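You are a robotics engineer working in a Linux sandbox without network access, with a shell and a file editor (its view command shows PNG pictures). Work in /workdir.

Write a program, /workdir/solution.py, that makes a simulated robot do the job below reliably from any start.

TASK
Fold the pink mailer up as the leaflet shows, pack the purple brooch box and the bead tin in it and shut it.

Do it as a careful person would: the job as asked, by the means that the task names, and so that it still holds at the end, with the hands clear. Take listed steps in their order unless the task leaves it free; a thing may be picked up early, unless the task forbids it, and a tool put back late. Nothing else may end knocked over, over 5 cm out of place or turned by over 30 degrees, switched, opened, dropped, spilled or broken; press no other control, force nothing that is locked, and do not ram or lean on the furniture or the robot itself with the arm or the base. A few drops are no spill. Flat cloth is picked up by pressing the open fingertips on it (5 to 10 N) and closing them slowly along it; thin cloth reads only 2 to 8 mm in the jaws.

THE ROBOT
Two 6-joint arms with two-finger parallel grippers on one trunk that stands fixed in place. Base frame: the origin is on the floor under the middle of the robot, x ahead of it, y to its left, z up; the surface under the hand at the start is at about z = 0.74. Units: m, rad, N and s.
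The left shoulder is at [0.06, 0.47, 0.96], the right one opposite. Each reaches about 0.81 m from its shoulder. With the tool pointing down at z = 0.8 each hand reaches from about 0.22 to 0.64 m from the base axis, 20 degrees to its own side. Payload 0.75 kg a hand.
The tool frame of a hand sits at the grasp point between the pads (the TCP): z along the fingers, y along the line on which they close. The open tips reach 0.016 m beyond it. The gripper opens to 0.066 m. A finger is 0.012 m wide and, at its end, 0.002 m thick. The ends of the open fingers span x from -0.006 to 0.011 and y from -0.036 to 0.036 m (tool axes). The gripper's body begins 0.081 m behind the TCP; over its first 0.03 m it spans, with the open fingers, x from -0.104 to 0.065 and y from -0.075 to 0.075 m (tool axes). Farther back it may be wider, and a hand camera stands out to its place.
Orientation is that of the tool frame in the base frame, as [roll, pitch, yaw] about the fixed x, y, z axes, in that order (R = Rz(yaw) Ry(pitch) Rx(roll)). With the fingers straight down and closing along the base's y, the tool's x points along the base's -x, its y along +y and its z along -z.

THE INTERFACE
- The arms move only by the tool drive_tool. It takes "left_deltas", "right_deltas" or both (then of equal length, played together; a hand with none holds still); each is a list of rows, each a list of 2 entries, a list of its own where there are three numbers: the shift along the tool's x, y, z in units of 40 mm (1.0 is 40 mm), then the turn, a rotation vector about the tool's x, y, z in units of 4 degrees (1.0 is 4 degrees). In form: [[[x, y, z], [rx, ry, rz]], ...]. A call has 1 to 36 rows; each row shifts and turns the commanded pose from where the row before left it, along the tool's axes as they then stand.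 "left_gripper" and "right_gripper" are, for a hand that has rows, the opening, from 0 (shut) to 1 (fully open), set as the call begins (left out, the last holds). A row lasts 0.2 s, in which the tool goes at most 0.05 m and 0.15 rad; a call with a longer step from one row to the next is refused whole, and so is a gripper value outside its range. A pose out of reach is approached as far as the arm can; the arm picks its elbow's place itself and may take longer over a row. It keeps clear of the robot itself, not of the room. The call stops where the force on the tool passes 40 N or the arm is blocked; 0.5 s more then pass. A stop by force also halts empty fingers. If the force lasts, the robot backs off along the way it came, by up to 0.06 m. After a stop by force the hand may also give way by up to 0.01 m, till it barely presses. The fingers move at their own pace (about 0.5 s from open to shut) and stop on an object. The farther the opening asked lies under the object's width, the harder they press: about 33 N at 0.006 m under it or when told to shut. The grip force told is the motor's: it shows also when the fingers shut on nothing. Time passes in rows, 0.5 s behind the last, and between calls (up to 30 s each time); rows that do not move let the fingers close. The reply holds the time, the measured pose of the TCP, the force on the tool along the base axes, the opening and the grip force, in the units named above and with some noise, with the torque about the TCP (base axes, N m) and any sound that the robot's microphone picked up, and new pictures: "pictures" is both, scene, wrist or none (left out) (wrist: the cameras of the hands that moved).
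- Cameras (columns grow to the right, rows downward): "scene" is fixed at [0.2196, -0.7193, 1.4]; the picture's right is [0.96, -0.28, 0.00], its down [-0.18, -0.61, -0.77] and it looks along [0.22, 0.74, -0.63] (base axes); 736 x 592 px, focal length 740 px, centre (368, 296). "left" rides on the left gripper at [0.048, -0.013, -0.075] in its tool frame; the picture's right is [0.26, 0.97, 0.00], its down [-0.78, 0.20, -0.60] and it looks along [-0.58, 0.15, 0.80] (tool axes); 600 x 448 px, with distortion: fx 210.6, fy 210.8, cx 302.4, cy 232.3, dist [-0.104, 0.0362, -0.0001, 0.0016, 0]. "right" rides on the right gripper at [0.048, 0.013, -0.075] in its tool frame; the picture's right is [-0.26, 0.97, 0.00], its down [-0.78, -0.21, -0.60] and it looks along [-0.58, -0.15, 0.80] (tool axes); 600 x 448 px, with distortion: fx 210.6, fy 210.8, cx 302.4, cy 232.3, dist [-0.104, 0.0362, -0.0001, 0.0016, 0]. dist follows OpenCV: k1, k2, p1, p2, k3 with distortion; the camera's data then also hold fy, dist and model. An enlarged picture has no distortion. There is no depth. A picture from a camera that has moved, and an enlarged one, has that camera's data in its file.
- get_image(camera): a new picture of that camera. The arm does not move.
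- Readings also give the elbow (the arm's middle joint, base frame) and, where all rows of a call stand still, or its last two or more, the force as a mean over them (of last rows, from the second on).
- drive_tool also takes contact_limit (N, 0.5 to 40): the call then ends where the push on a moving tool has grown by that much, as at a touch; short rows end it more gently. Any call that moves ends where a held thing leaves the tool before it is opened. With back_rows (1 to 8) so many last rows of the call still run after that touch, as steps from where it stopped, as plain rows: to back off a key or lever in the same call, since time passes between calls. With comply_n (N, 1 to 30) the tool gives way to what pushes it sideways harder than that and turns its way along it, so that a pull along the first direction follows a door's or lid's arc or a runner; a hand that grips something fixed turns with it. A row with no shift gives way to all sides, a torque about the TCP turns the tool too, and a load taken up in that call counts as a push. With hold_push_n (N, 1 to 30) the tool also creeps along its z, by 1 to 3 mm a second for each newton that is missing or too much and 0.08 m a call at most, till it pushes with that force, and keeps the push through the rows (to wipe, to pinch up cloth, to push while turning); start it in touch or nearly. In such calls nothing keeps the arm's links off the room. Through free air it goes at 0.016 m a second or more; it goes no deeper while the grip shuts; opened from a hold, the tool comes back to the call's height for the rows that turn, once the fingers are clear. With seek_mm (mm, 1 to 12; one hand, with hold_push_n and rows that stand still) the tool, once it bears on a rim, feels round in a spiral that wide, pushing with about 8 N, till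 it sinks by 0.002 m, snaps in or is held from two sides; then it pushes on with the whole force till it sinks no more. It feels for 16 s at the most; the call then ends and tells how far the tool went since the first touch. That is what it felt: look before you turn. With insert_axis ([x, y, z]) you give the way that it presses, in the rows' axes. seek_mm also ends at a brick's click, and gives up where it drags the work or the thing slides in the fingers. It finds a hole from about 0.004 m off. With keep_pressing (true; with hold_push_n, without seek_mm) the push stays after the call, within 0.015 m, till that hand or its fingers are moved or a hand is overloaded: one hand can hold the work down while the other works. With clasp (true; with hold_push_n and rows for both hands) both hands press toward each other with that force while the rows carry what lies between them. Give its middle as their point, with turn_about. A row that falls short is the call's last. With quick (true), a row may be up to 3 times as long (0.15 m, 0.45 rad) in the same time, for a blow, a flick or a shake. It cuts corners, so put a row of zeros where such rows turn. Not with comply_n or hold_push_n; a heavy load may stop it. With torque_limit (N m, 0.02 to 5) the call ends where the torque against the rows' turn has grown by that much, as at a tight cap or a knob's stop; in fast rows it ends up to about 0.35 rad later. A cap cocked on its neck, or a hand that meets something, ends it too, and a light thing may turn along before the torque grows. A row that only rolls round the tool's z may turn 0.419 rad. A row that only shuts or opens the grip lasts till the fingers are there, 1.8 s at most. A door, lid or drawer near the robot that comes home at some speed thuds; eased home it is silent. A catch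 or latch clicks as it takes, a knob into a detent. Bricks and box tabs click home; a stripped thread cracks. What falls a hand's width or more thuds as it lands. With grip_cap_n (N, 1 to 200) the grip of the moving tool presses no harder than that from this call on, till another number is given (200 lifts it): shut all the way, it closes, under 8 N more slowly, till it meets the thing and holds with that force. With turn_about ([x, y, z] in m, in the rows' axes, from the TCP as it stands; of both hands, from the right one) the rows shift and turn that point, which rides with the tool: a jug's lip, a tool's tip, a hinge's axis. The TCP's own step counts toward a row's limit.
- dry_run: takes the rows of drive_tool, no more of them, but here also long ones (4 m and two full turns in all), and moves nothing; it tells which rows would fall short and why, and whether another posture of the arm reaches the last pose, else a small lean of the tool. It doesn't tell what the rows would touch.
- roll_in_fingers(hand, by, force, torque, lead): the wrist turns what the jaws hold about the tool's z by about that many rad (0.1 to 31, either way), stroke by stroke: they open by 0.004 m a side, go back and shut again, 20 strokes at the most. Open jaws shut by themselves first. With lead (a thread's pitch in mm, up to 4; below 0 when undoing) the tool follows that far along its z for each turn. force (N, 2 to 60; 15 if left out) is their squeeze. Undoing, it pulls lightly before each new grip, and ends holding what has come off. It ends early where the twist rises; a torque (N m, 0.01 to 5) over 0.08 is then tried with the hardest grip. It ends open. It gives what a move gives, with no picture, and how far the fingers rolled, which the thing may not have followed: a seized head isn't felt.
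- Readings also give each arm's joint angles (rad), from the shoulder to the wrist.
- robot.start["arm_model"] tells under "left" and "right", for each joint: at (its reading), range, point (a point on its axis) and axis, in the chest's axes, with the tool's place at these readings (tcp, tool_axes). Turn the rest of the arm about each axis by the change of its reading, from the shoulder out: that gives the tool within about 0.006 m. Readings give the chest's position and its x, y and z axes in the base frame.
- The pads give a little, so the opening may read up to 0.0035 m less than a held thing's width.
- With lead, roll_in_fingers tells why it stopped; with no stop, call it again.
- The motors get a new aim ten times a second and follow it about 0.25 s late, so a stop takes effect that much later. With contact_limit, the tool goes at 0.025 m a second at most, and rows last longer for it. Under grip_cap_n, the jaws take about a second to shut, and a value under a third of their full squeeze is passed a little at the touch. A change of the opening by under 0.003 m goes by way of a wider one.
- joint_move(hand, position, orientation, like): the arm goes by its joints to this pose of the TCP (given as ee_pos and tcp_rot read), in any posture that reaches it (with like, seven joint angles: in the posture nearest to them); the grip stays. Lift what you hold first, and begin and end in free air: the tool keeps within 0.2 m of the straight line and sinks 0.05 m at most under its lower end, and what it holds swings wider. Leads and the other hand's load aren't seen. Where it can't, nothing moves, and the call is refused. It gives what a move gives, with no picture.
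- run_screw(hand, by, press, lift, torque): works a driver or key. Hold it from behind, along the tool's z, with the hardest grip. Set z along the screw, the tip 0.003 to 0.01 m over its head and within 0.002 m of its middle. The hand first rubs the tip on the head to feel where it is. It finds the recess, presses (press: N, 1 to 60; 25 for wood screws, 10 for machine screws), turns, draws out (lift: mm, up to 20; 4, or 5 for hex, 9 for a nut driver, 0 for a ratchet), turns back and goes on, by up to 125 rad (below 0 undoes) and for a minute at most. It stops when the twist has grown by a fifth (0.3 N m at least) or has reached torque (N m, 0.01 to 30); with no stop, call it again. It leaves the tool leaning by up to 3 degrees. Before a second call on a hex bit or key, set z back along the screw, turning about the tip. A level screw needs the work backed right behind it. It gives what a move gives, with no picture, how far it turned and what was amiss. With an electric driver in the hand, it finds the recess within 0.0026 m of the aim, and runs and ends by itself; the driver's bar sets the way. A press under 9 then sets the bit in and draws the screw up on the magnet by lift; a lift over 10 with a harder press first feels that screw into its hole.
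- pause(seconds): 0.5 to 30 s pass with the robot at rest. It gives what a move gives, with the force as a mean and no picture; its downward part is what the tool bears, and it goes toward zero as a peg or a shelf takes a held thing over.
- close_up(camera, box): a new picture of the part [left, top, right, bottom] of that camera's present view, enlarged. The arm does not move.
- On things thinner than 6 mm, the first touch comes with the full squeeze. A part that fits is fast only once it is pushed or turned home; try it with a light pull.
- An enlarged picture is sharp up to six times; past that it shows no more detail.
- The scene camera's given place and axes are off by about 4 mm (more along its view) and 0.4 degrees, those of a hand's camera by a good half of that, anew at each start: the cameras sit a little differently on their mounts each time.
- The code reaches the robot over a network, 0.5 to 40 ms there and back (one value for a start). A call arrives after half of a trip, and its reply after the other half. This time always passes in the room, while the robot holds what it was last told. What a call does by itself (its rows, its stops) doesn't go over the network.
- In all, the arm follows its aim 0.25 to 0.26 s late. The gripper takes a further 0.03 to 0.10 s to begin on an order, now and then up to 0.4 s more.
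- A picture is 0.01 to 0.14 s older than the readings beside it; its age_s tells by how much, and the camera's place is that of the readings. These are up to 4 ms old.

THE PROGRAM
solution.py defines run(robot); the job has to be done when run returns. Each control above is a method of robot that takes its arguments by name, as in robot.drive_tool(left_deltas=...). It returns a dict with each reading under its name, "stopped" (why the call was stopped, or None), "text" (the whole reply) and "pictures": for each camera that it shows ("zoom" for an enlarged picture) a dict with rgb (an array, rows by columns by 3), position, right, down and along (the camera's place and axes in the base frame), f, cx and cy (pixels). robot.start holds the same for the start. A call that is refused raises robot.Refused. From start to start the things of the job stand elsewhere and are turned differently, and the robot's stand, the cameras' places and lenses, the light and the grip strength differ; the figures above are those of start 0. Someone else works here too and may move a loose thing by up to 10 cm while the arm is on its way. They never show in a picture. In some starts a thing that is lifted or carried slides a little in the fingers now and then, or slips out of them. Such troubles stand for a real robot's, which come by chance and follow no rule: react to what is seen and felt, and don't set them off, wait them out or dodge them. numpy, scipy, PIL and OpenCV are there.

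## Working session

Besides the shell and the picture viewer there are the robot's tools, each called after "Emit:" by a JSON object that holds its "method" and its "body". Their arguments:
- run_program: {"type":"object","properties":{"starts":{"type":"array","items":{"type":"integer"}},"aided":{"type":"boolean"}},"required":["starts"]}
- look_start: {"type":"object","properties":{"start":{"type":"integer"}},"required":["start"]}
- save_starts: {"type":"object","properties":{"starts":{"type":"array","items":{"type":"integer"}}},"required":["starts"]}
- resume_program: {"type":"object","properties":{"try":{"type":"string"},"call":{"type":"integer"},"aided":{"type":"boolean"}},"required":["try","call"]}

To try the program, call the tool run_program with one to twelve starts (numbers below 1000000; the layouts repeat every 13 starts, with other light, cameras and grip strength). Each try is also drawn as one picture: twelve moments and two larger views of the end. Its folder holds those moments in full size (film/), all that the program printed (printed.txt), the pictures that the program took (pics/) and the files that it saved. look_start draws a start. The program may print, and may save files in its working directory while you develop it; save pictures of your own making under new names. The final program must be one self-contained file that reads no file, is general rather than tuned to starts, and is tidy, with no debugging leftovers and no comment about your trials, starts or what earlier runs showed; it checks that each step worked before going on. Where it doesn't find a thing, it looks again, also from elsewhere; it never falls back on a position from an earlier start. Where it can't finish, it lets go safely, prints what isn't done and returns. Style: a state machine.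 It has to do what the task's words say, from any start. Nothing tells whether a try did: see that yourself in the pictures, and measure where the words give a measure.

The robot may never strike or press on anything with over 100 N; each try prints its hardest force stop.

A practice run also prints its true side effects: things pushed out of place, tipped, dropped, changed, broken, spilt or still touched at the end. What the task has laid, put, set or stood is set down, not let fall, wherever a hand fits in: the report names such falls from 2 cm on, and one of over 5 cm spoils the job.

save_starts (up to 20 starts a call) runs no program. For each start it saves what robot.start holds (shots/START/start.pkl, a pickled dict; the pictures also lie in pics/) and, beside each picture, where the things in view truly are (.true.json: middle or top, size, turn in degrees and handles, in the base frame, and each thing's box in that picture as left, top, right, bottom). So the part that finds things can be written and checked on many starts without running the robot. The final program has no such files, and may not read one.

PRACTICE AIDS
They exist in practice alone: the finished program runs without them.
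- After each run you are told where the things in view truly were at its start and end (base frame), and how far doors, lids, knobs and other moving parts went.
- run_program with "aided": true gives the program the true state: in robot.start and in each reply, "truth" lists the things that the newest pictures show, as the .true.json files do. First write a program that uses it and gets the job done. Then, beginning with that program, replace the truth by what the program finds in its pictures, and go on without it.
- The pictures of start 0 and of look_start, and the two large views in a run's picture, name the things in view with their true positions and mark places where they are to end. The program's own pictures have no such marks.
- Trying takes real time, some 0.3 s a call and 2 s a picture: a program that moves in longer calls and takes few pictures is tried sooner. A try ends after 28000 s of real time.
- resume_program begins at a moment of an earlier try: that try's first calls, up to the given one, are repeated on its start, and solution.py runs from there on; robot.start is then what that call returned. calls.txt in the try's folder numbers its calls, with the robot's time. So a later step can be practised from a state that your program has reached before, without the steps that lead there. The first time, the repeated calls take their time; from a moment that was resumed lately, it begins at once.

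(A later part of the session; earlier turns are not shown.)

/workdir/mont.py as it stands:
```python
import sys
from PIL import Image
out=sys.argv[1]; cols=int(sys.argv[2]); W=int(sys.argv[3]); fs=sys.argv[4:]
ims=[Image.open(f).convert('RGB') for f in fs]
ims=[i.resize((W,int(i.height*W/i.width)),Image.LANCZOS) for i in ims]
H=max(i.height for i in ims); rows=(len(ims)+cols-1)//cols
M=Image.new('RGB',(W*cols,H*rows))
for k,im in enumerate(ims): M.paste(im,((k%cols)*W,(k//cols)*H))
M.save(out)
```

View /workdir/v/a.png

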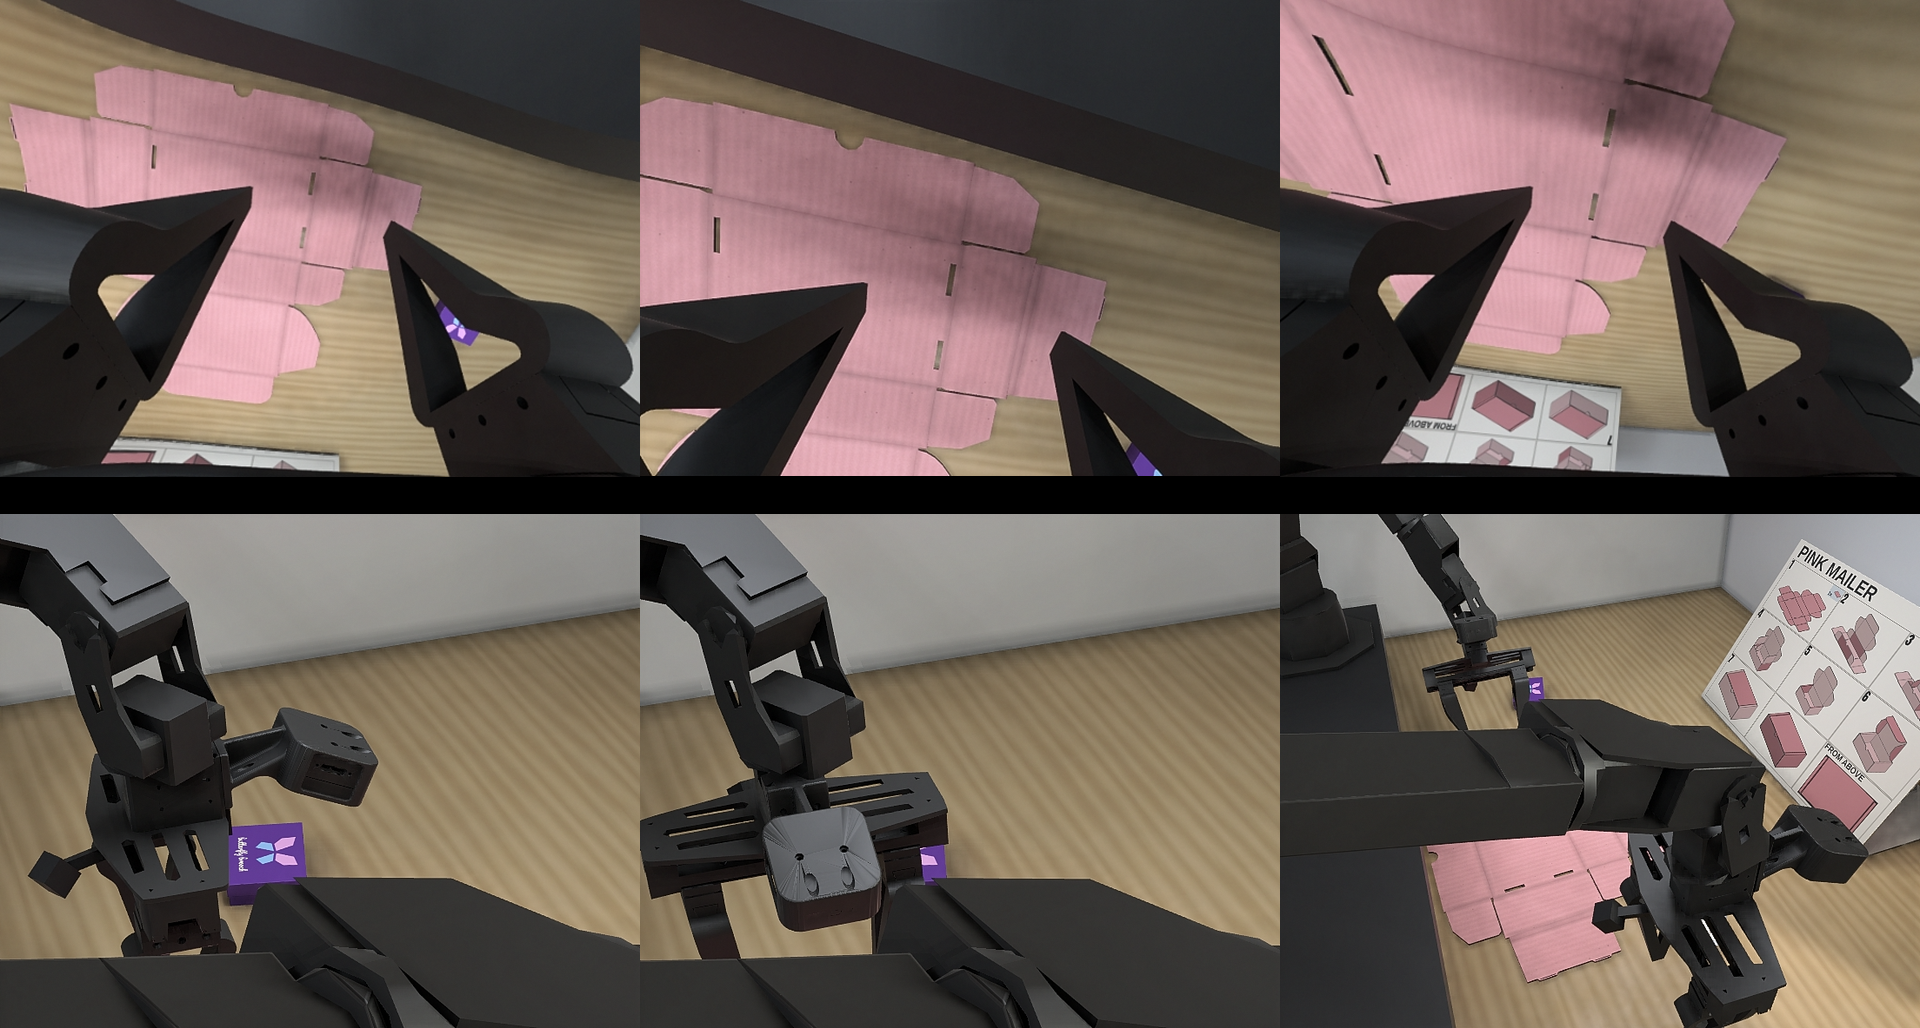

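```bash
mkdir -p /workdir/dev; cd /workdir; cat > dev/kin.py <<'EOF'
import numpy as np
from scipy.spatial.transform import Rotation as Ro
np.set_printoptions(precision=4, suppress=True, linewidth=200)
def Rx(a): return Ro.from_euler('x',a,degrees=True).as_matrix()
def Ry(a): return Ro.from_euler('y',a,degrees=True).as_matrix()
def Rz(a): return Ro.from_euler('z',a,degrees=True).as_matrix()
def T_(p=(0,0,0),R=np.eye(3)):
    T=np.eye(4); T[:3,:3]=R; T[:3,3]=p; return T
D=np.diag([-1.,1,-1])
def rod(a,t):
    K=np.array([[0,-a[2],a[1]],[a[2],0,-a[0]],[-a[1],a[0],0]])
    return np.eye(3)+np.sin(t)*K+(1-np.cos(t))*K@K
J6=[0,1,3,4,5,6]
class Chain:
    def __init__(s,m,chest=(0,0,0.96)):
        s.at=np.array(m['at'])[J6]; s.rng=np.array(m['range'])[J6]
        s.pt=np.array(m['point'])[J6]+chest; ax=np.array(m['axis'])[J6]; s.ax=ax/np.linalg.norm(ax,axis=1)[:,None]
        u,_,vt=np.linalg.svd(np.array(m['tool_axes']).T)
        s.T0=T_(np.array(m['tcp'])+chest,u@vt)
    def fk(s,q,jac=False):
        R=np.eye(3); t=np.zeros(3); P=[];A=[]
        for i in range(6):
            P.append(R@s.pt[i]+t); A.append(R@s.ax[i])
            Ri=rod(s.ax[i],q[i]-s.at[i]); t=t+R@(s.pt[i]-Ri@s.pt[i]); R=R@Ri
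        T=T_(t,R)@s.T0
        if not jac: return T
        P=np.array(P);A=np.array(A)
        return T,np.vstack([np.cross(A,T[:3,3]-P).T,A.T]),P
    def ik(s,T,q,it=30):
        q=np.array(q,float)
        for _ in range(it):
            F,J,_=s.fk(q,True)
            e=np.r_[T[:3,3]-F[:3,3],Ro.from_matrix(T[:3,:3]@F[:3,:3].T).as_rotvec()]
            if np.abs(e).max()<1e-6: break
            dq=np.linalg.solve(J.T@J+1e-6*np.eye(6),J.T@e); q+=dq*min(1,0.4/np.abs(dq).max())
        return q,np.abs(e).max()
def pose(r,h): return T_(r[h+'_ee_pos'], Ro.from_euler('xyz', r[h+'_tcp_rot']).as_matrix())
def lerp(A,B,t):
    rv=Ro.from_matrix(A[:3,:3].T@B[:3,:3]).as_rotvec()
    return T_(A[:3,3]+(B[:3,3]-A[:3,3])*t, A[:3,:3]@Ro.from_rotvec(rv*t).as_matrix())
def dist(A,B): return np.linalg.norm(A[:3,3]-B[:3,3]), Ro.from_matrix(A[:3,:3].T@B[:3,:3]).magnitude()
def row(A,B):
    d=np.linalg.inv(A)@B
    return [(d[:3,3]/0.04).tolist(),(Ro.from_matrix(d[:3,:3]).as_rotvec()/np.radians(4)).tolist()]
EOF
cat > solution.py <<'EOF'
import sys, pickle, time
sys.path.insert(0,'/workdir/dev')
from kin import *
def run(robot):
    r=robot.start
    H=('left','right')
    cmd={h:pose(r,h) for h in H}
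    ch={h:Chain(r['arm_model'][h]) for h in H}
    log=[]
    def go(tag,pic='none',grip=None,**T):
        kw={}
        n=int(max(max(np.ceil(dist(cmd[h],T[h])[0]/0.045),np.ceil(dist(cmd[h],T[h])[1]/0.14),1) for h in T))
        for h in T:
            P=[lerp(cmd[h],T[h],i/n) for i in range(n+1)]+[T[h]]
            kw[h+'_deltas']=[row(a,b) for a,b in zip(P,P[1:])]; cmd[h]=T[h]
            if grip is not None: kw[h+'_gripper']=grip
        r=robot.drive_tool(pictures=pic,**kw)
        if r['stopped']: print(tag,r['stopped'])
        log.append((tag,dict(cmd),r))
        return r
    def zoom(tag,cam,box):
        log.append((tag,dict(cmd),robot.close_up(camera=cam,box=box)))
    park={'left':T_([0.3,0.5,1.0],D),'right':T_([0.3,-0.75,0.9],D)}
    go('park','scene',**park)
    for y in (250,340,430):
        for x in (150,260,370,440):
            zoom('blank','scene',[x,y,x+130,y+105])
    rng=np.random.default_rng(0)
    for h in H:
        sg=1 if h=='left' else -1
        q=np.array(r[h+'_joint angles'])[J6]
        k=0
        while k<22:
            R=Rx(sg*-rng.uniform(-5,45))@Ry(rng.uniform(-25,30))@Rz(sg*rng.uniform(-100,30))@D
            cam=R@np.array([-0.58,0.15*sg,0.8])
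            aim=np.array([rng.uniform(0.3,0.42),rng.uniform(-0.05,0.1)*sg,0.74])
            z=R[:,2]; p=aim-z*rng.uniform(0.08,0.18)
            T=T_(p,R)
            q1,e=ch[h].ik(T,q)
            if e>1e-4 or np.any(q1<ch[h].rng[:,0]+0.15) or np.any(q1>ch[h].rng[:,1]-0.15) or q1[4]<0.3 or q1[2]<0.6 or p[2]<0.82: continue
            q=q1;k+=1
            go(h,'wrist',**{h:T})
        go('park',**{h:park[h]})
    # gripper views
    c=robot.start['pictures']['scene']; C=np.array(c['position'])
    p=np.array([0.36,-0.25,1.0]); v=(p-C)/np.linalg.norm(p-C)
    for name in ('x','y'):
        z=np.array([0.3,1,-0.2]); z=z-v*(z@v); z/=np.linalg.norm(z)
        z=np.array([1.0,0.3,-0.3]); z=z-v*(z@v); z/=np.linalg.norm(z)
        if name=='x': x=v; y=np.cross(z,x)
        else: y=v; x=np.cross(y,z)
        R=np.c_[x,y,z]
        for g in (1,0):
            rr=go('g'+name,'both',grip=g,right=T_(p,R))
            m=p-0.05*z-C; u=c['cx']+c['f']*(m@c['right'])/(m@c['along']); w=c['cy']+c['f']*(m@c['down'])/(m@c['along'])
            zoom('gz'+name,'scene',[int(max(0,u-150)),int(max(0,w-130)),int(min(736,u+150)),int(min(592,w+130))])
    pickle.dump((robot.start,log),open('log.pkl','wb'))
EOF
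```

```text
(no output)
```

Emit:
{"method": "run_program", "body": {"starts": [11]}}

```text
start 11: the program ran to its end; ended at 130 s after 67 calls; force stops 0; side effects: none; picture: runs/004_start11/film.png
truly, at the start (base frame, m): pink mailer middle [0.304, 0.0, 0.741], turned -88.0 degrees; purple brooch box middle [0.402, 0.331, 0.749], turned -103.0 degrees; pink mailer inside top [0.308, 0.001, 0.743], turned -88.0 degrees; bead tin middle [0.474, -0.226, 0.748], turned 56.0 degrees; pink mailer right outer wall middle [0.31, -0.128, 0.741], turned to 0.0 degrees (shut 90.0, open 0.0); pink mailer right wall top middle [0.311, -0.162, 0.741], turned to 0.0 degrees (shut 90.0, open 0.0); pink mailer right back ear middle [0.4, -0.118, 0.741], turned to 0.0 degrees (shut 90.0, open 0.0); pink mailer right inner wall middle [0.313, -0.196, 0.741], turned to 0.0 degrees (shut 90.0, open 0.0); pink mailer right front ear middle [0.219, -0.126, 0.741], turned to -0.0 degrees (shut 90.0, open 0.0); pink mailer left back ear middle [0.39, 0.126, 0.741], turned to 0.0 degrees (shut 90.0, open 0.0); pink mailer left inner wall middle [0.296, 0.196, 0.741], turned to 0.0 degrees (shut 90.0, open 0.0); pink mailer left wall top middle [0.297, 0.163, 0.741], turned to 0.0 degrees (shut 90.0, open 0.0); pink mailer back wall middle [0.397, 0.004, 0.741], turned to -0.0 degrees (shut 90.0, open 0.0); pink mailer left outer wall middle [0.299, 0.129, 0.741], turned to 0.0 degrees (shut 90.0, open 0.0); pink mailer right lid wing middle [0.493, -0.101, 0.741], turned to 0.0 degrees (shut 90.0, open 0.0); pink mailer front wall middle [0.213, -0.004, 0.741], turned to 0.0 degrees (shut 90.0, open 0.0)
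truly, at the end (base frame, m): pink mailer middle [0.304, 0.0, 0.741], turned -88.0 degrees; purple brooch box middle [0.402, 0.331, 0.749], turned -103.0 degrees; pink mailer inside top [0.308, 0.001, 0.743], turned -88.0 degrees; bead tin middle [0.474, -0.226, 0.748], turned 56.0 degrees; pink mailer right inner wall middle [0.313, -0.196, 0.741], turned to 0.0 degrees (shut 90.0, open 0.0); pink mailer right wall top middle [0.311, -0.162, 0.741], turned to 0.0 degrees (shut 90.0, open 0.0); pink mailer right outer wall middle [0.31, -0.128, 0.741], turned to 0.0 degrees (shut 90.0, open 0.0); pink mailer left inner wall middle [0.296, 0.196, 0.741], turned to 0.0 degrees (shut 90.0, open 0.0); pink mailer right back ear middle [0.4, -0.118, 0.741], turned to 0.0 degrees (shut 90.0, open 0.0); pink mailer right front ear middle [0.219, -0.126, 0.741], turned to -0.0 degrees (shut 90.0, open 0.0); pink mailer left wall top middle [0.297, 0.163, 0.741], turned to 0.0 degrees (shut 90.0, open 0.0); pink mailer right lid wing middle [0.493, -0.101, 0.741], turned to 0.0 degrees (shut 90.0, open 0.0); pink mailer left outer wall middle [0.299, 0.129, 0.741], turned to 0.0 degrees (shut 90.0, open 0.0)
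truly, parts that move: pink mailer right outer wall turns from 90 (shut) to 0 (open) degrees: 0 at the start, 0 to 0 on the way, 0 at the end; pink mailer right wall top turns from 90 (shut) to 0 (open) degrees: 0 at the start, 0 to 0 on the way, 0 at the end; pink mailer right back ear turns from 90 (shut) to 0 (open) degrees: 0 at the start, 0 to 0 on the way, 0 at the end; pink mailer right inner wall turns from 90 (shut) to 0 (open) degrees: 0 at the start, 0 to 0 on the way, 0 at the end; pink mailer right front ear turns from 90 (shut) to 0 (open) degrees: -0 at the start, -0 to -0 on the way, -0 at the end; pink mailer left back ear turns from 90 (shut) to 0 (open) degrees: 0 at the start, 0 to 0 on the way, 0 at the end; pink mailer left inner wall turns from 90 (shut) to 0 (open) degrees: 0 at the start, 0 to 0 on the way, 0 at the end; pink mailer left wall top turns from 90 (shut) to 0 (open) degrees: 0 at the start, 0 to 0 on the way, 0 at the end
```

```bash
cd /workdir; cat > dev/a1.py <<'EOF'
import sys,pickle,cv2
sys.path.insert(0,'/workdir/dev')
from kin import *
st,log=pickle.load(open('/workdir/runs/004_start11/log.pkl','rb'))
print([l[0] for l in log])
print(log[14][2]['pictures']['left'].keys())
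# rectify
res=0.00035
U,V=np.meshgrid(np.arange(-0.25,0.25,res),np.arange(0.32,-0.14,-res))
a=np.radians(-87.6); c=np.array([0.304,0.0])
X=np.stack([c[0]+U*np.cos(a)-V*np.sin(a),c[1]+U*np.sin(a)+V*np.cos(a),U*0+0.743],-1)
acc=np.zeros(U.shape+(3,));w=np.zeros(U.shape)
for t,_,r in log:
    if t!='blank': continue
    p=r['pictures']['zoom']; d=X-p['position']; z=d@p['along']
    u=(p['cx']+p['f']*(d@p['right'])/z).astype('f4'); v=(p['cy']+p['f']*(d@p['down'])/z).astype('f4')
    im=cv2.remap(p['rgb'],u,v,cv2.INTER_LINEAR); H,W=p['rgb'].shape[:2]
    m=np.clip(np.minimum(np.minimum(u-2,W-3-u),np.minimum(v-2,H-3-v)),0,50)
    acc+=im*m[...,None]; w+=m
im=(acc/np.maximum(w,1e-6)[...,None]).astype('u1')
cv2.imwrite('/workdir/v/rect.png',im[...,::-1])
k=0
for t,_,r in log:
    if t.startswith('gz'):
        cv2.imwrite(f'/workdir/v/g{k}.png',r['pictures']['zoom']['rgb'][...,::-1]); k+=1
EOF
python3 dev/a1.py; python3 mont.py v/a.png 2 900 v/g0.png v/g1.png v/g2.png v/g3.png
```

```text
['park', 'blank', 'blank', 'blank', 'blank', 'blank', 'blank', 'blank', 'blank', 'blank', 'blank', 'blank', 'blank', 'left', 'left', 'left', 'left', 'left', 'left', 'left', 'left', 'left', 'left', 'left', 'left', 'left', 'left', 'left', 'left', 'left', 'left', 'left', 'left', 'left', 'left', 'park', 'right', 'right', 'right', 'right', 'right', 'right', 'right', 'right', 'right', 'right', 'right', 'right', 'right', 'right', 'right', 'right', 'right', 'right', 'right', 'right', 'right', 'right', 'park', 'gx', 'gzx', 'gx', 'gzx', 'gy', 'gzy', 'gy', 'gzy']
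dict_keys(['position', 'right', 'down', 'along', 'f', 'cx', 'cy', 'fy', 'dist', 'model', 'age_s', 'rgb'])
```

View /workdir/v/rect.png

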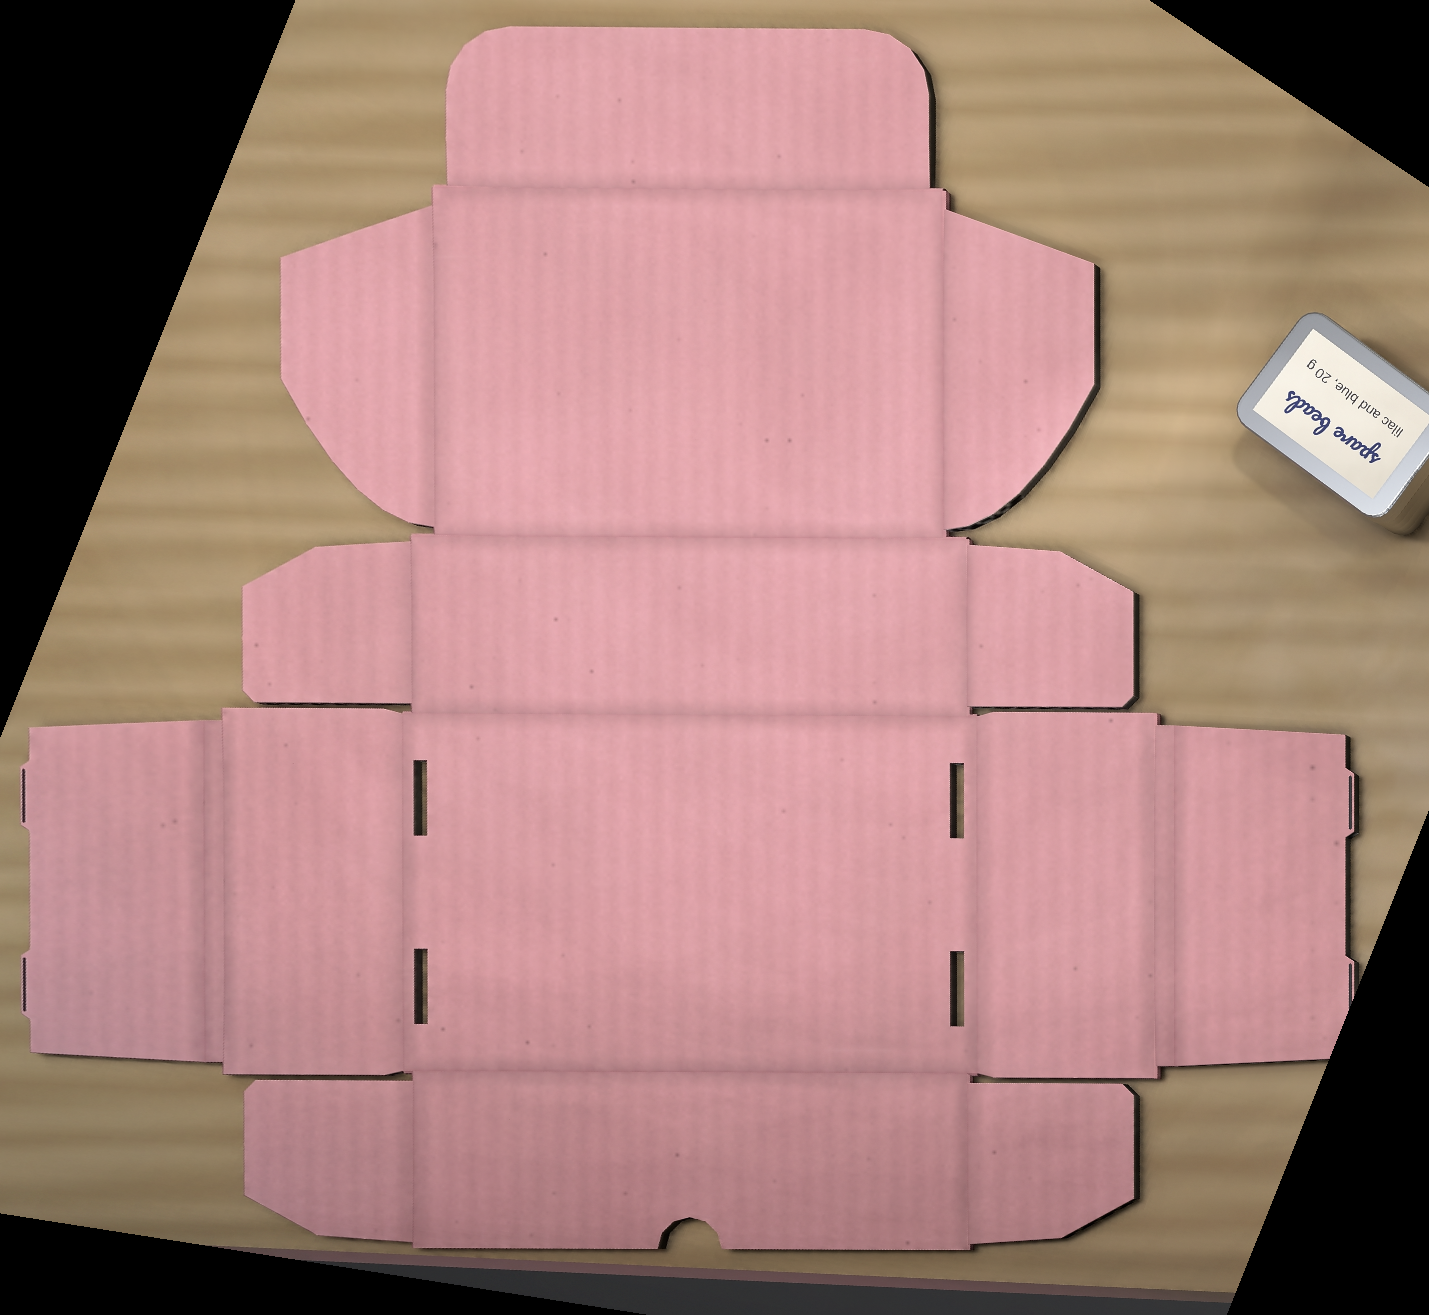

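View /workdir/v/a.png

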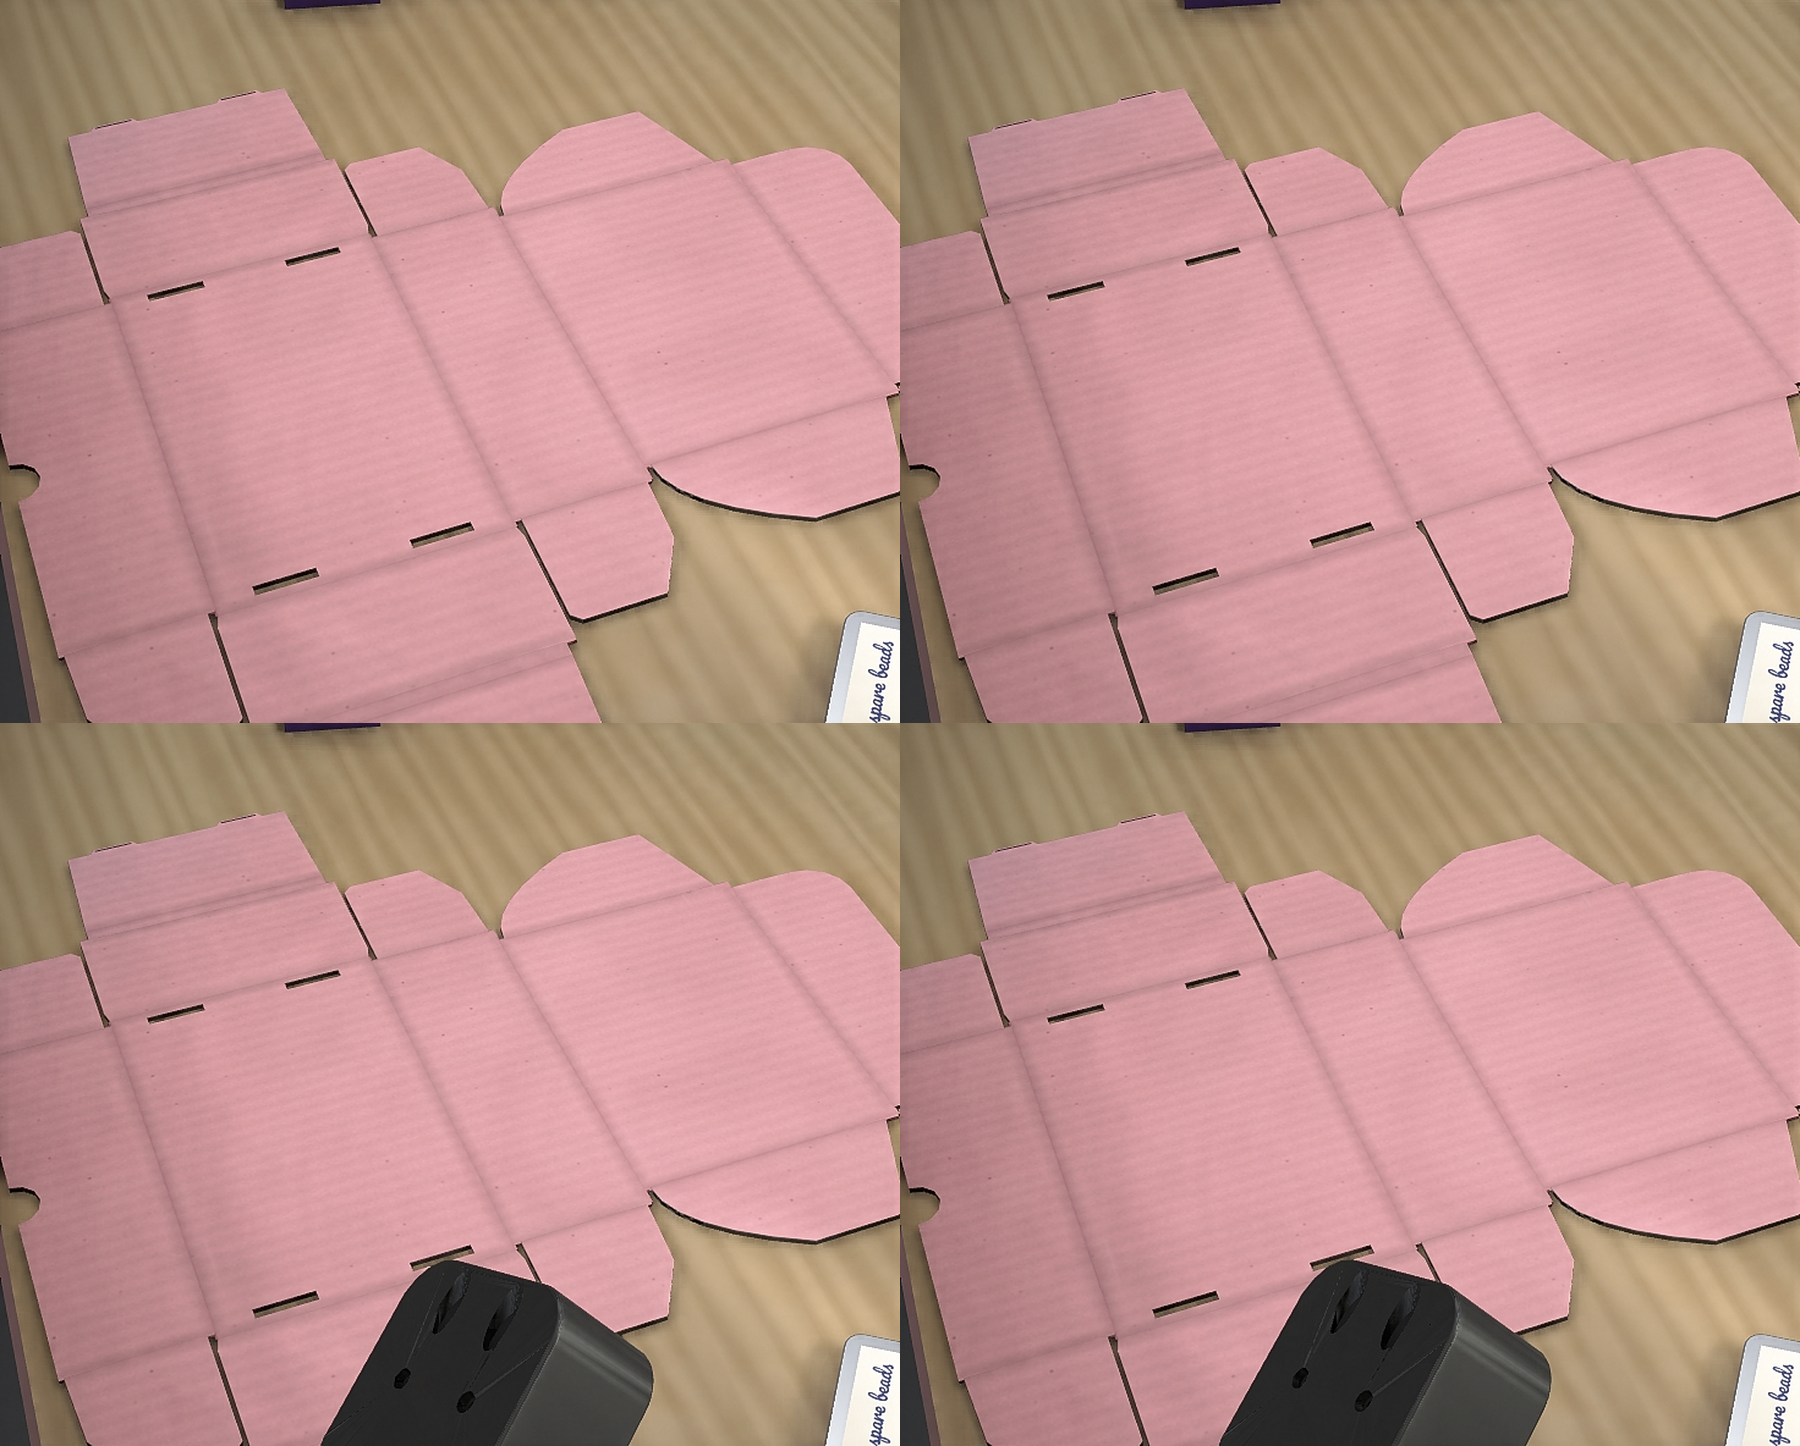

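```bash
cd /workdir; cat > dev/blank.py <<'EOF'
import cv2
from kin import *
from scipy.optimize import least_squares
from scipy.ndimage import map_coordinates, gaussian_filter1d
TH=0.0028
half=[(0,296.3),(61,296.3),(69,295),(76,290),(81,283),(83,274.5),(82.6,241.8),(87.3,241.8),(87.3,234.6),(139.2,217),(139.3,175.5),(130.5,161.2),(122,147.8),(113.4,138),(104.6,130.8),(96,126.3),None,
(94.8,119.8),(128,117.7),(152.6,104.3),(152.6,68.6),None,(159.4,58.7),(166,58.3),(225.3,55.4),(225.3,45),None,(225.3,20),(225.3,-20),None,(225.3,-45),(225.3,-55.4),(166,-58.3),(159.4,-58.7),None,
(152.6,-68.6),(152.6,-103.8),(128,-117.3),(94.8,-119.4),None,(94.8,-121.8),(11,-121.8),None]
def outline(step=4):
    P=[];N=[]
    for a,b in zip(half,half[1:]):
        if a is None or b is None: continue
        a=np.array(a,float);b=np.array(b,float);L=np.linalg.norm(b-a)
        if L<6: continue
        n=max(1,int((L-2)/step)); d=(b-a)/L
        for t in (np.arange(n)+.5)/n:
            for s in (1,-1):
                p=a+d*(1+t*(L-2)); P.append([s*p[0],p[1],TH*1000]); N.append([s*-d[1],d[0],0])
    return np.array(P)/1000,np.array(N,float)
OP,ON=outline()
def camT(p): return T_(p['position'],np.c_[p['right'],p['down'],p['along']])
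def proj(p,Tc,X):
    d=(X-Tc[:3,3])@Tc[:3,:3]; z=np.maximum(d[...,2],1e-3); x=d[...,0]/z; y=d[...,1]/z
    if 'dist' in p:
        k1,k2,p1,p2,k3=p['dist']; r2=np.minimum(x*x+y*y,6); g=1+r2*(k1+r2*(k2+r2*k3))
        x,y=x*g+2*p1*x*y+p2*(r2+2*x*x),y*g+p1*(r2+2*y*y)+2*p2*x*y
    return np.stack([p['cx']+p['f']*x,p['cy']+p.get('fy',p['f'])*y],-1)
def pinkness(rgb):
    f=cv2.GaussianBlur(rgb.astype('f4'),(0,0),0.6)
    return (0.55*f[...,0]+0.7*f[...,2]-1.25*f[...,1])/(f.mean(-1)+25)
def delta(T,x):
    return T_(T[:3,3]+x[:3],Ro.from_rotvec(x[3:]).as_matrix()@T[:3,:3])
def edges(p,Tc,rng,F):
    uv=proj(p,Tc,OP); uv2=proj(p,Tc,OP+0.001*ON); tg=proj(p,Tc,OP+0.001*np.cross(ON,[0,0,1]))-uv
    n=np.c_[tg[:,1],-tg[:,0]]; n/=np.linalg.norm(n,axis=1)[:,None]+1e-9; n*=np.sign(((uv2-uv)*n).sum(1))[:,None]
    s=np.arange(-rng-3,rng+3.01,0.5); S=uv[:,None]+s[None,:,None]*n[:,None]
    H,W=F.shape
    prof=map_coordinates(F,[S[...,1]-.5,S[...,0]-.5],order=1,mode='nearest')
    lum=map_coordinates(p['rgb'].mean(-1),[S[...,1]-.5,S[...,0]-.5],order=1,mode='nearest')
    g=-gaussian_filter1d(prof,1.5,axis=1,order=1)
    g[:,:6]=0; g[:,-6:]=0
    k=g.argmax(1); i=np.arange(len(k)); k=np.clip(k,6,len(s)-7)
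    off=s[k]+0.5*0.5*(g[i,k-1]-g[i,k+1])/np.minimum(g[i,k-1]-2*g[i,k]+g[i,k+1],-1e-9)
    E=uv+off[:,None]*n
    ok=(prof[i,k-6]>0.12)&(prof[i,k+6]<0.06)&(lum[i,k+6]>0.4*lum[i,k-6])&(E.min(1)>4)&(E[:,0]<W-4)&(E[:,1]<H-4)&(((OP-Tc[:3,3])@Tc[:3,2])>0.02)&(np.abs(off)<rng)
    return OP[ok],E[ok],n[ok]
def fit(p,Tc,ranges=(25,18,12,8,5,3,3)):
    F=pinkness(p['rgb'])
    for rng in ranges:
        X,E,n=edges(p,Tc,rng,F)
        if len(X)<10: return Tc,0,9,None
        f=lambda x: np.r_[((proj(p,delta(Tc,x),X)-E)*n).sum(1),x[:3]*rng*20,x[3:]*rng*2]
        o=least_squares(f,np.zeros(6),loss='cauchy',f_scale=max(0.4,rng/6),x_scale=[.01]*3+[.03]*3); Tc=delta(Tc,o.x)
    r=o.fun[:-6]
    return Tc,int((np.abs(r)<1).sum()),np.median(np.abs(r)),(X,E,n)
EOF
cat > dev/a2.py <<'EOF'
import sys,pickle,cv2
sys.path.insert(0,'/workdir/dev')
from blank import *
st,log=pickle.load(open('/workdir/runs/004_start11/log.pkl','rb'))
M=T_([0.304,0.0,0.74],Rz(-87.7)); Mi=np.linalg.inv(M)
ch={h:Chain(st['arm_model'][h]) for h in('left','right')}
ims=[];out=[]
for t,cmd,r in log:
    if t not in ch: continue
    p=r['pictures'][t]; Tc0=Mi@camT(p)
    Tc,n,med,obs=fit(p,Tc0)
    Tr=pose(r,t); X=np.linalg.inv(Tr)@camT(p); Tt=M@Tc@np.linalg.inv(X)
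    q,_=ch[t].ik(Tr,np.array(r[t+'_joint angles'])[J6]); qt,_=ch[t].ik(Tt,q); qc,_=ch[t].ik(cmd[t],q)
    print(t[0],n,round(med,2),'dp',((Tt[:3,3]-Tr[:3,3])*1000).round(1),'dq',np.degrees(qt-q).round(1),'q',np.degrees(q).round(0),'q-qc',np.degrees(q-qc).round(2))
    out.append((t,q,Tr,Tt,X,n,med,qc,obs,{k:v for k,v in p.items() if k!='rgb'}))
    im=p['rgb'].copy()
    for u in proj(p,Tc0,OP): cv2.circle(im,tuple(int(v) for v in u),1,(0,0,255),-1)
    for u in proj(p,Tc,OP): cv2.circle(im,tuple(int(v) for v in u),1,(0,255,0),-1)
    ims.append(im)
pickle.dump(out,open('/workdir/dev/cal11.pkl','wb'))
cv2.imwrite('/workdir/v/a.png',np.vstack([np.hstack(ims[i:i+3]) for i in (0,25)])[...,::-1])
EOF
python3 dev/a2.py
```

```text
l 237 0.14 dp [-1.9 -3.3  2. ] dq [ 0.6 -0.4  0.7  1.  -1.8 -1.4] q [ 53.  -0. 130.  18.  23. -54.] q-qc [-0.15 -0.99  0.78 -0.64 -0.06  0.5 ]
l 196 0.19 dp [-2.8 -3.   2.5] dq [ 0.2 -0.9  1.2  0.9 -2.  -1.5] q [ 56.  21.  96.   5.  53. -43.] q-qc [-0.23 -1.03  1.19 -0.25 -0.53 -0.08]
l 154 0.15 dp [-5.1 -7.2  5. ] dq [ 1.1 -1.   0.9  0.5 -1.7 -0.4] q [39. 23. 99. 27. 41. 51.] q-qc [ 0.02 -0.57  0.07  0.14  0.04 -0.33]
l 164 0.12 dp [-2.1 -0.7  1.4] dq [ 0.3 -0.8  1.5  1.9 -2.1 -2.8] q [ 43.  26. 102.  36.  33. -66.] q-qc [-0.22 -0.62 -0.11  0.25  0.3  -0.5 ]
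l 174 0.23 dp [-4.8 -6.5  3.6] dq [ 0.7 -1.4  1.9  1.1 -2.3 -1.6] q [40. 45. 68. 30. 76. 47.] q-qc [ 0.13 -0.7   0.72 -0.3  -0.52 -0.11]
l 165 0.2 dp [-5.3 -4.3  3.6] dq [ 0.8 -0.9  1.3  0.5 -1.9 -0.7] q [ 48.  30.  89.  17.  40. -11.] q-qc [-0.12  1.05 -0.49 -0.42  0.65  0.58]
l 130 0.18 dp [-6.5 -7.5  2.6] dq [ 0.9 -1.3  1.8  0.8 -2.3 -0.9] q [47. 47. 65. 14. 83. 45.] q-qc [ 0.16 -0.33  0.01 -0.53  0.   -0.34]
l 158 0.15 dp [-5.1 -3.7  3.1] dq [ 0.5 -0.9  1.3  0.5 -2.1 -0.9] q [ 60.  26.  93.  -7.  42. -22.] q-qc [-0.15  0.78  0.26 -0.14 -0.08  0.1 ]
l 214 0.2 dp [-5.8 -2.8  1.5] dq [ 0.4 -3.   5.4  0.4 -4.  -2. ] q [ 43.  54.  38.  22. 103.  -8.] q-qc [-0.02 -0.27 -0.12 -0.27  0.   -0.06]
l 195 0.15 dp [-5.3 -3.1  2.1] dq [ 0.4 -2.6  4.6  0.5 -3.4 -2.1] q [35. 54. 44. 29. 97. -4.] q-qc [-0.    1.76 -0.82 -0.02  0.24  0.13]
l 170 0.11 dp [-4.8 -2.4  2.2] dq [ 0.9 -1.   1.3  1.8 -1.5 -2.1] q [ 33.  21. 117.  68.  38. -23.] q-qc [-0.14  1.15 -0.25  0.61  0.16 -1.04]
l 250 0.14 dp [-1.4 -1.7 -2.8] dq [ 0.2 -1.   2.4  0.3 -2.4 -2.3] q [  17.   50.   64.   44.   90. -102.] q-qc [ 0.04 -0.29  0.39  0.35 -0.1   0.08]
l 178 0.19 dp [-2.6 -1.7 -0.6] dq [ 0.2 -1.2  2.3  0.6 -2.2 -2.3] q [ 29.  47.  67.  43.  81. -57.] q-qc [-0.01  1.03  0.63  0.41 -0.26 -0.77]
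l 127 0.12 dp [-6.9 -8.1  5.4] dq [ 0.8 -1.   1.1  1.1 -2.  -1. ] q [54. 39. 74.  7. 56. 76.] q-qc [-0.21 -0.53  0.49  0.08 -0.44 -0.63]
l 192 0.12 dp [-2.2 -1.  -0.6] dq [ 0.5 -0.7  1.4  1.5 -2.  -2.4] q [ 32.  21. 112.  51.  44. -70.] q-qc [ 0.12  1.02 -0.2   0.49 -0.5  -0.61]
l 175 0.19 dp [-6.2 -5.1  3.9] dq [ 0.6 -2.7  4.5  0.6 -3.3 -2. ] q [39. 58. 37. 32. 96. 35.] q-qc [-0.06 -1.07  1.95 -0.07 -0.99 -0.65]
l 198 0.22 dp [-3.8 -2.1  2.1] dq [ 0.4 -1.5  2.3  0.5 -2.  -1.6] q [ 20.  42.  78.  44.  76. -18.] q-qc [-0.22  1.03 -0.14  0.03  0.48  0.08]
l 177 0.15 dp [-10.   -7.8   4.9] dq [ 1.1 -0.8  0.9  0.2 -2.1  0. ] q [ 65.  25.  96. -18.  33. 109.] q-qc [ 0.05 -0.56  0.64 -0.56 -0.14  0.05]
l 195 0.18 dp [-4.5 -6.4  3.7] dq [ 0.9 -1.   1.2  1.2 -2.2 -1.5] q [46. 22. 99. 29. 51. 52.] q-qc [ 0.14  0.25  0.43 -0.7  -0.36  0.62]
l 126 0.17 dp [-5.2 -3.2  3.2] dq [ 0.4 -2.2  3.7  0.6 -3.3 -0.9] q [ 58.  53.  43.  -1.  79. -33.] q-qc [ 0.06 -0.4   0.3  -0.4   0.17  0.41]
l 136 0.1 dp [ -9.8 -10.6   2.2] dq [ 1.1 -0.2 -0.2  0.8 -1.  -0.3] q [ 65.  40.  80. -24.  56.  90.] q-qc [ 0.02  1.13  0.17 -0.29 -0.42  0.11]
l 158 0.09 dp [-5.6 -5.   4.4] dq [ 1.1 -0.9  1.   0.9 -1.8 -1. ] q [ 48.  15. 113.  28.  28.  20.] q-qc [-0.04  0.92 -0.25 -0.21 -0.24  0.02]
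r 137 0.15 dp [-2.6 -0.9 -5.3] dq [ 0.4 -0.8  2.2 -0.9 -1.7  0.6] q [ 35.  58.  47.  36.  84. -70.] q-qc [-0.1  -0.6   0.94 -0.03 -0.33 -0.32]
r 145 0.12 dp [-3.6 -2.7 -3.5] dq [ 0.3 -0.3  1.2 -0.5 -0.9  0.6] q [34. 35. 94. 42. 59.  8.] q-qc [ 0.    1.08 -0.41 -0.2   0.12  0.15]
r 218 0.21 dp [-2.9 -1.6 -4.6] dq [ 0.3 -0.7  1.7 -0.8 -1.6  0.8] q [ 24.  39.  75.  38.  79. -76.] q-qc [-0.04 -0.16  0.17  0.21  0.12 -0.11]
r 142 0.18 dp [-5.1  0.1 -2.1] dq [ 0.8 -0.5  0.9 -1.  -1.   1.8] q [ 33.  26. 103.  51.  40.  24.] q-qc [-0.07  1.04 -0.22  0.82  0.25 -0.86]
r 149 0.13 dp [-5.1 -0.4 -3.3] dq [ 0.7 -0.4  1.  -0.6 -1.2  1.3] q [ 36.  26. 104.  58.  39.   5.] q-qc [ 0.13  0.18 -0.52 -0.31 -0.06  0.46]
r 182 0.16 dp [-1.8 -0.5 -3. ] dq [ 0.3  0.2  0.6 -2.6 -0.7  3.4] q [ 67.  17. 118. -33.  18.  50.] q-qc [-0.08  0.73  0.07 -1.55 -0.29  1.18]
r 194 0.18 dp [-1.2 -2.7 -4.3] dq [ 0.2 -0.6  1.7 -0.9 -1.7  0.9] q [ 39.  34.  72.  19.  70. -52.] q-qc [-0.03 -0.83  0.98  0.36 -0.4   0.2 ]
r 208 0.16 dp [-1.5 -1.4 -4.9] dq [ 0.3  0.1  0.6 -0.5 -1.1  0.5] q [  29.   27.  102.   53.   52. -103.] q-qc [ 0.02  0.81 -0.14  0.21  0.55 -0.16]
r 196 0.27 dp [-4.4 -1.9 -3.3] dq [ 0.5 -1.1  2.5 -0.6 -1.8  0.7] q [44. 48. 60. 30. 74. 61.] q-qc [-0.11 -0.12 -0.27 -0.52  0.28  0.  ]
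r 180 0.11 dp [-2.6 -1.5 -4.1] dq [ 0.4  0.1  0.7  0.4 -1.1  0. ] q [ 44.  20. 119.  55.  28. -26.] q-qc [-0.21  1.12 -0.58  0.31  0.57 -0.61]
r 118 0.1 dp [-3.4 -3.1 -2.3] dq [ 0.3 -1.   2.2 -0.8 -1.4  1.1] q [42. 49. 61. 18. 84. 10.] q-qc [ 0.05 -0.51  0.26  0.26 -0.16  0.02]
r 158 0.17 dp [-1.  -2.4 -4. ] dq [ 0.1  0.   0.9  0.  -1.3  0.2] q [ 48.  28. 102.  32.  27. -53.] q-qc [-0.01  1.18 -0.52 -0.5   0.22  0.73]
r 151 0.12 dp [-1.7 -2.2 -4.9] dq [ 0.3 -0.2  1.2 -0.4 -1.4  0.6] q [ 43.  32.  89.  41.  46. -55.] q-qc [-0.02 -0.52  0.57 -0.32 -0.27 -0.01]
r 155 0.1 dp [-2.9 -1.9 -4.6] dq [ 0.4 -0.2  1.2 -0.4 -1.4  0.9] q [45. 29. 96. 41. 48. -5.] q-qc [-0.22  0.98 -0.05  0.17 -0.17 -0.82]
r 196 0.26 dp [-4.1 -2.5 -3.6] dq [ 0.3 -1.4  2.9 -0.8 -2.   0.5] q [39. 50. 54. 29. 92. 52.] q-qc [ 0.04  0.05 -0.37 -0.15  0.25 -0.18]
r 129 0.1 dp [-3.  -1.4 -2.1] dq [ 0.4 -0.6  1.6 -0.9 -1.   1.8] q [56. 50. 56. -5. 70. 51.] q-qc [-0.05  1.8  -1.37  0.45  0.59 -0.43]
r 179 0.2 dp [-3.5 -0.2 -3. ] dq [ 0.6  0.1  0.9 -1.9 -1.2  2.5] q [ 62.  19. 115.  -6.  19.  97.] q-qc [-0.06  0.72 -0.14  0.18  0.01 -0.3 ]
r 207 0.17 dp [-0.1 -1.3 -3.6] dq [ 0.2  0.2  0.6 -0.5 -1.2  0.9] q [ 47.  19. 115.  25.  32. -67.] q-qc [-0.06 -0.76  0.58 -0.09 -0.1   0.09]
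r 211 0.1 dp [-3.8 -2.  -5.8] dq [ 0.3 -0.4  1.5 -0.5 -1.6  0.4] q [ 25.  34.  93.  46.  67. -55.] q-qc [-0.12 -0.33  0.81  0.27 -0.21 -0.83]
r 139 0.19 dp [-1.  -0.4 -1.6] dq [ 0.3 -0.1  0.7 -1.  -0.5  1.7] q [ 67.  39.  68. -25.  66.  18.] q-qc [ 0.39 -0.52  0.92 -0.04 -0.27  0.17]
r 108 0.23 dp [-5.2 -1.  -3.2] dq [ 0.9 -0.9  2.2 -1.5 -1.7  1.8] q [44. 37. 72.  8. 75. 65.] q-qc [-0.02  1.33 -0.35 -0.1   0.07 -0.25]
r 174 0.18 dp [-2.5 -0.3 -2.3] dq [ 0.5  0.   0.6 -1.1 -0.8  1.7] q [ 59.  16. 114.  -1.  26.  63.] q-qc [-0.2   0.98 -0.46 -0.22  0.55  0.19]
```

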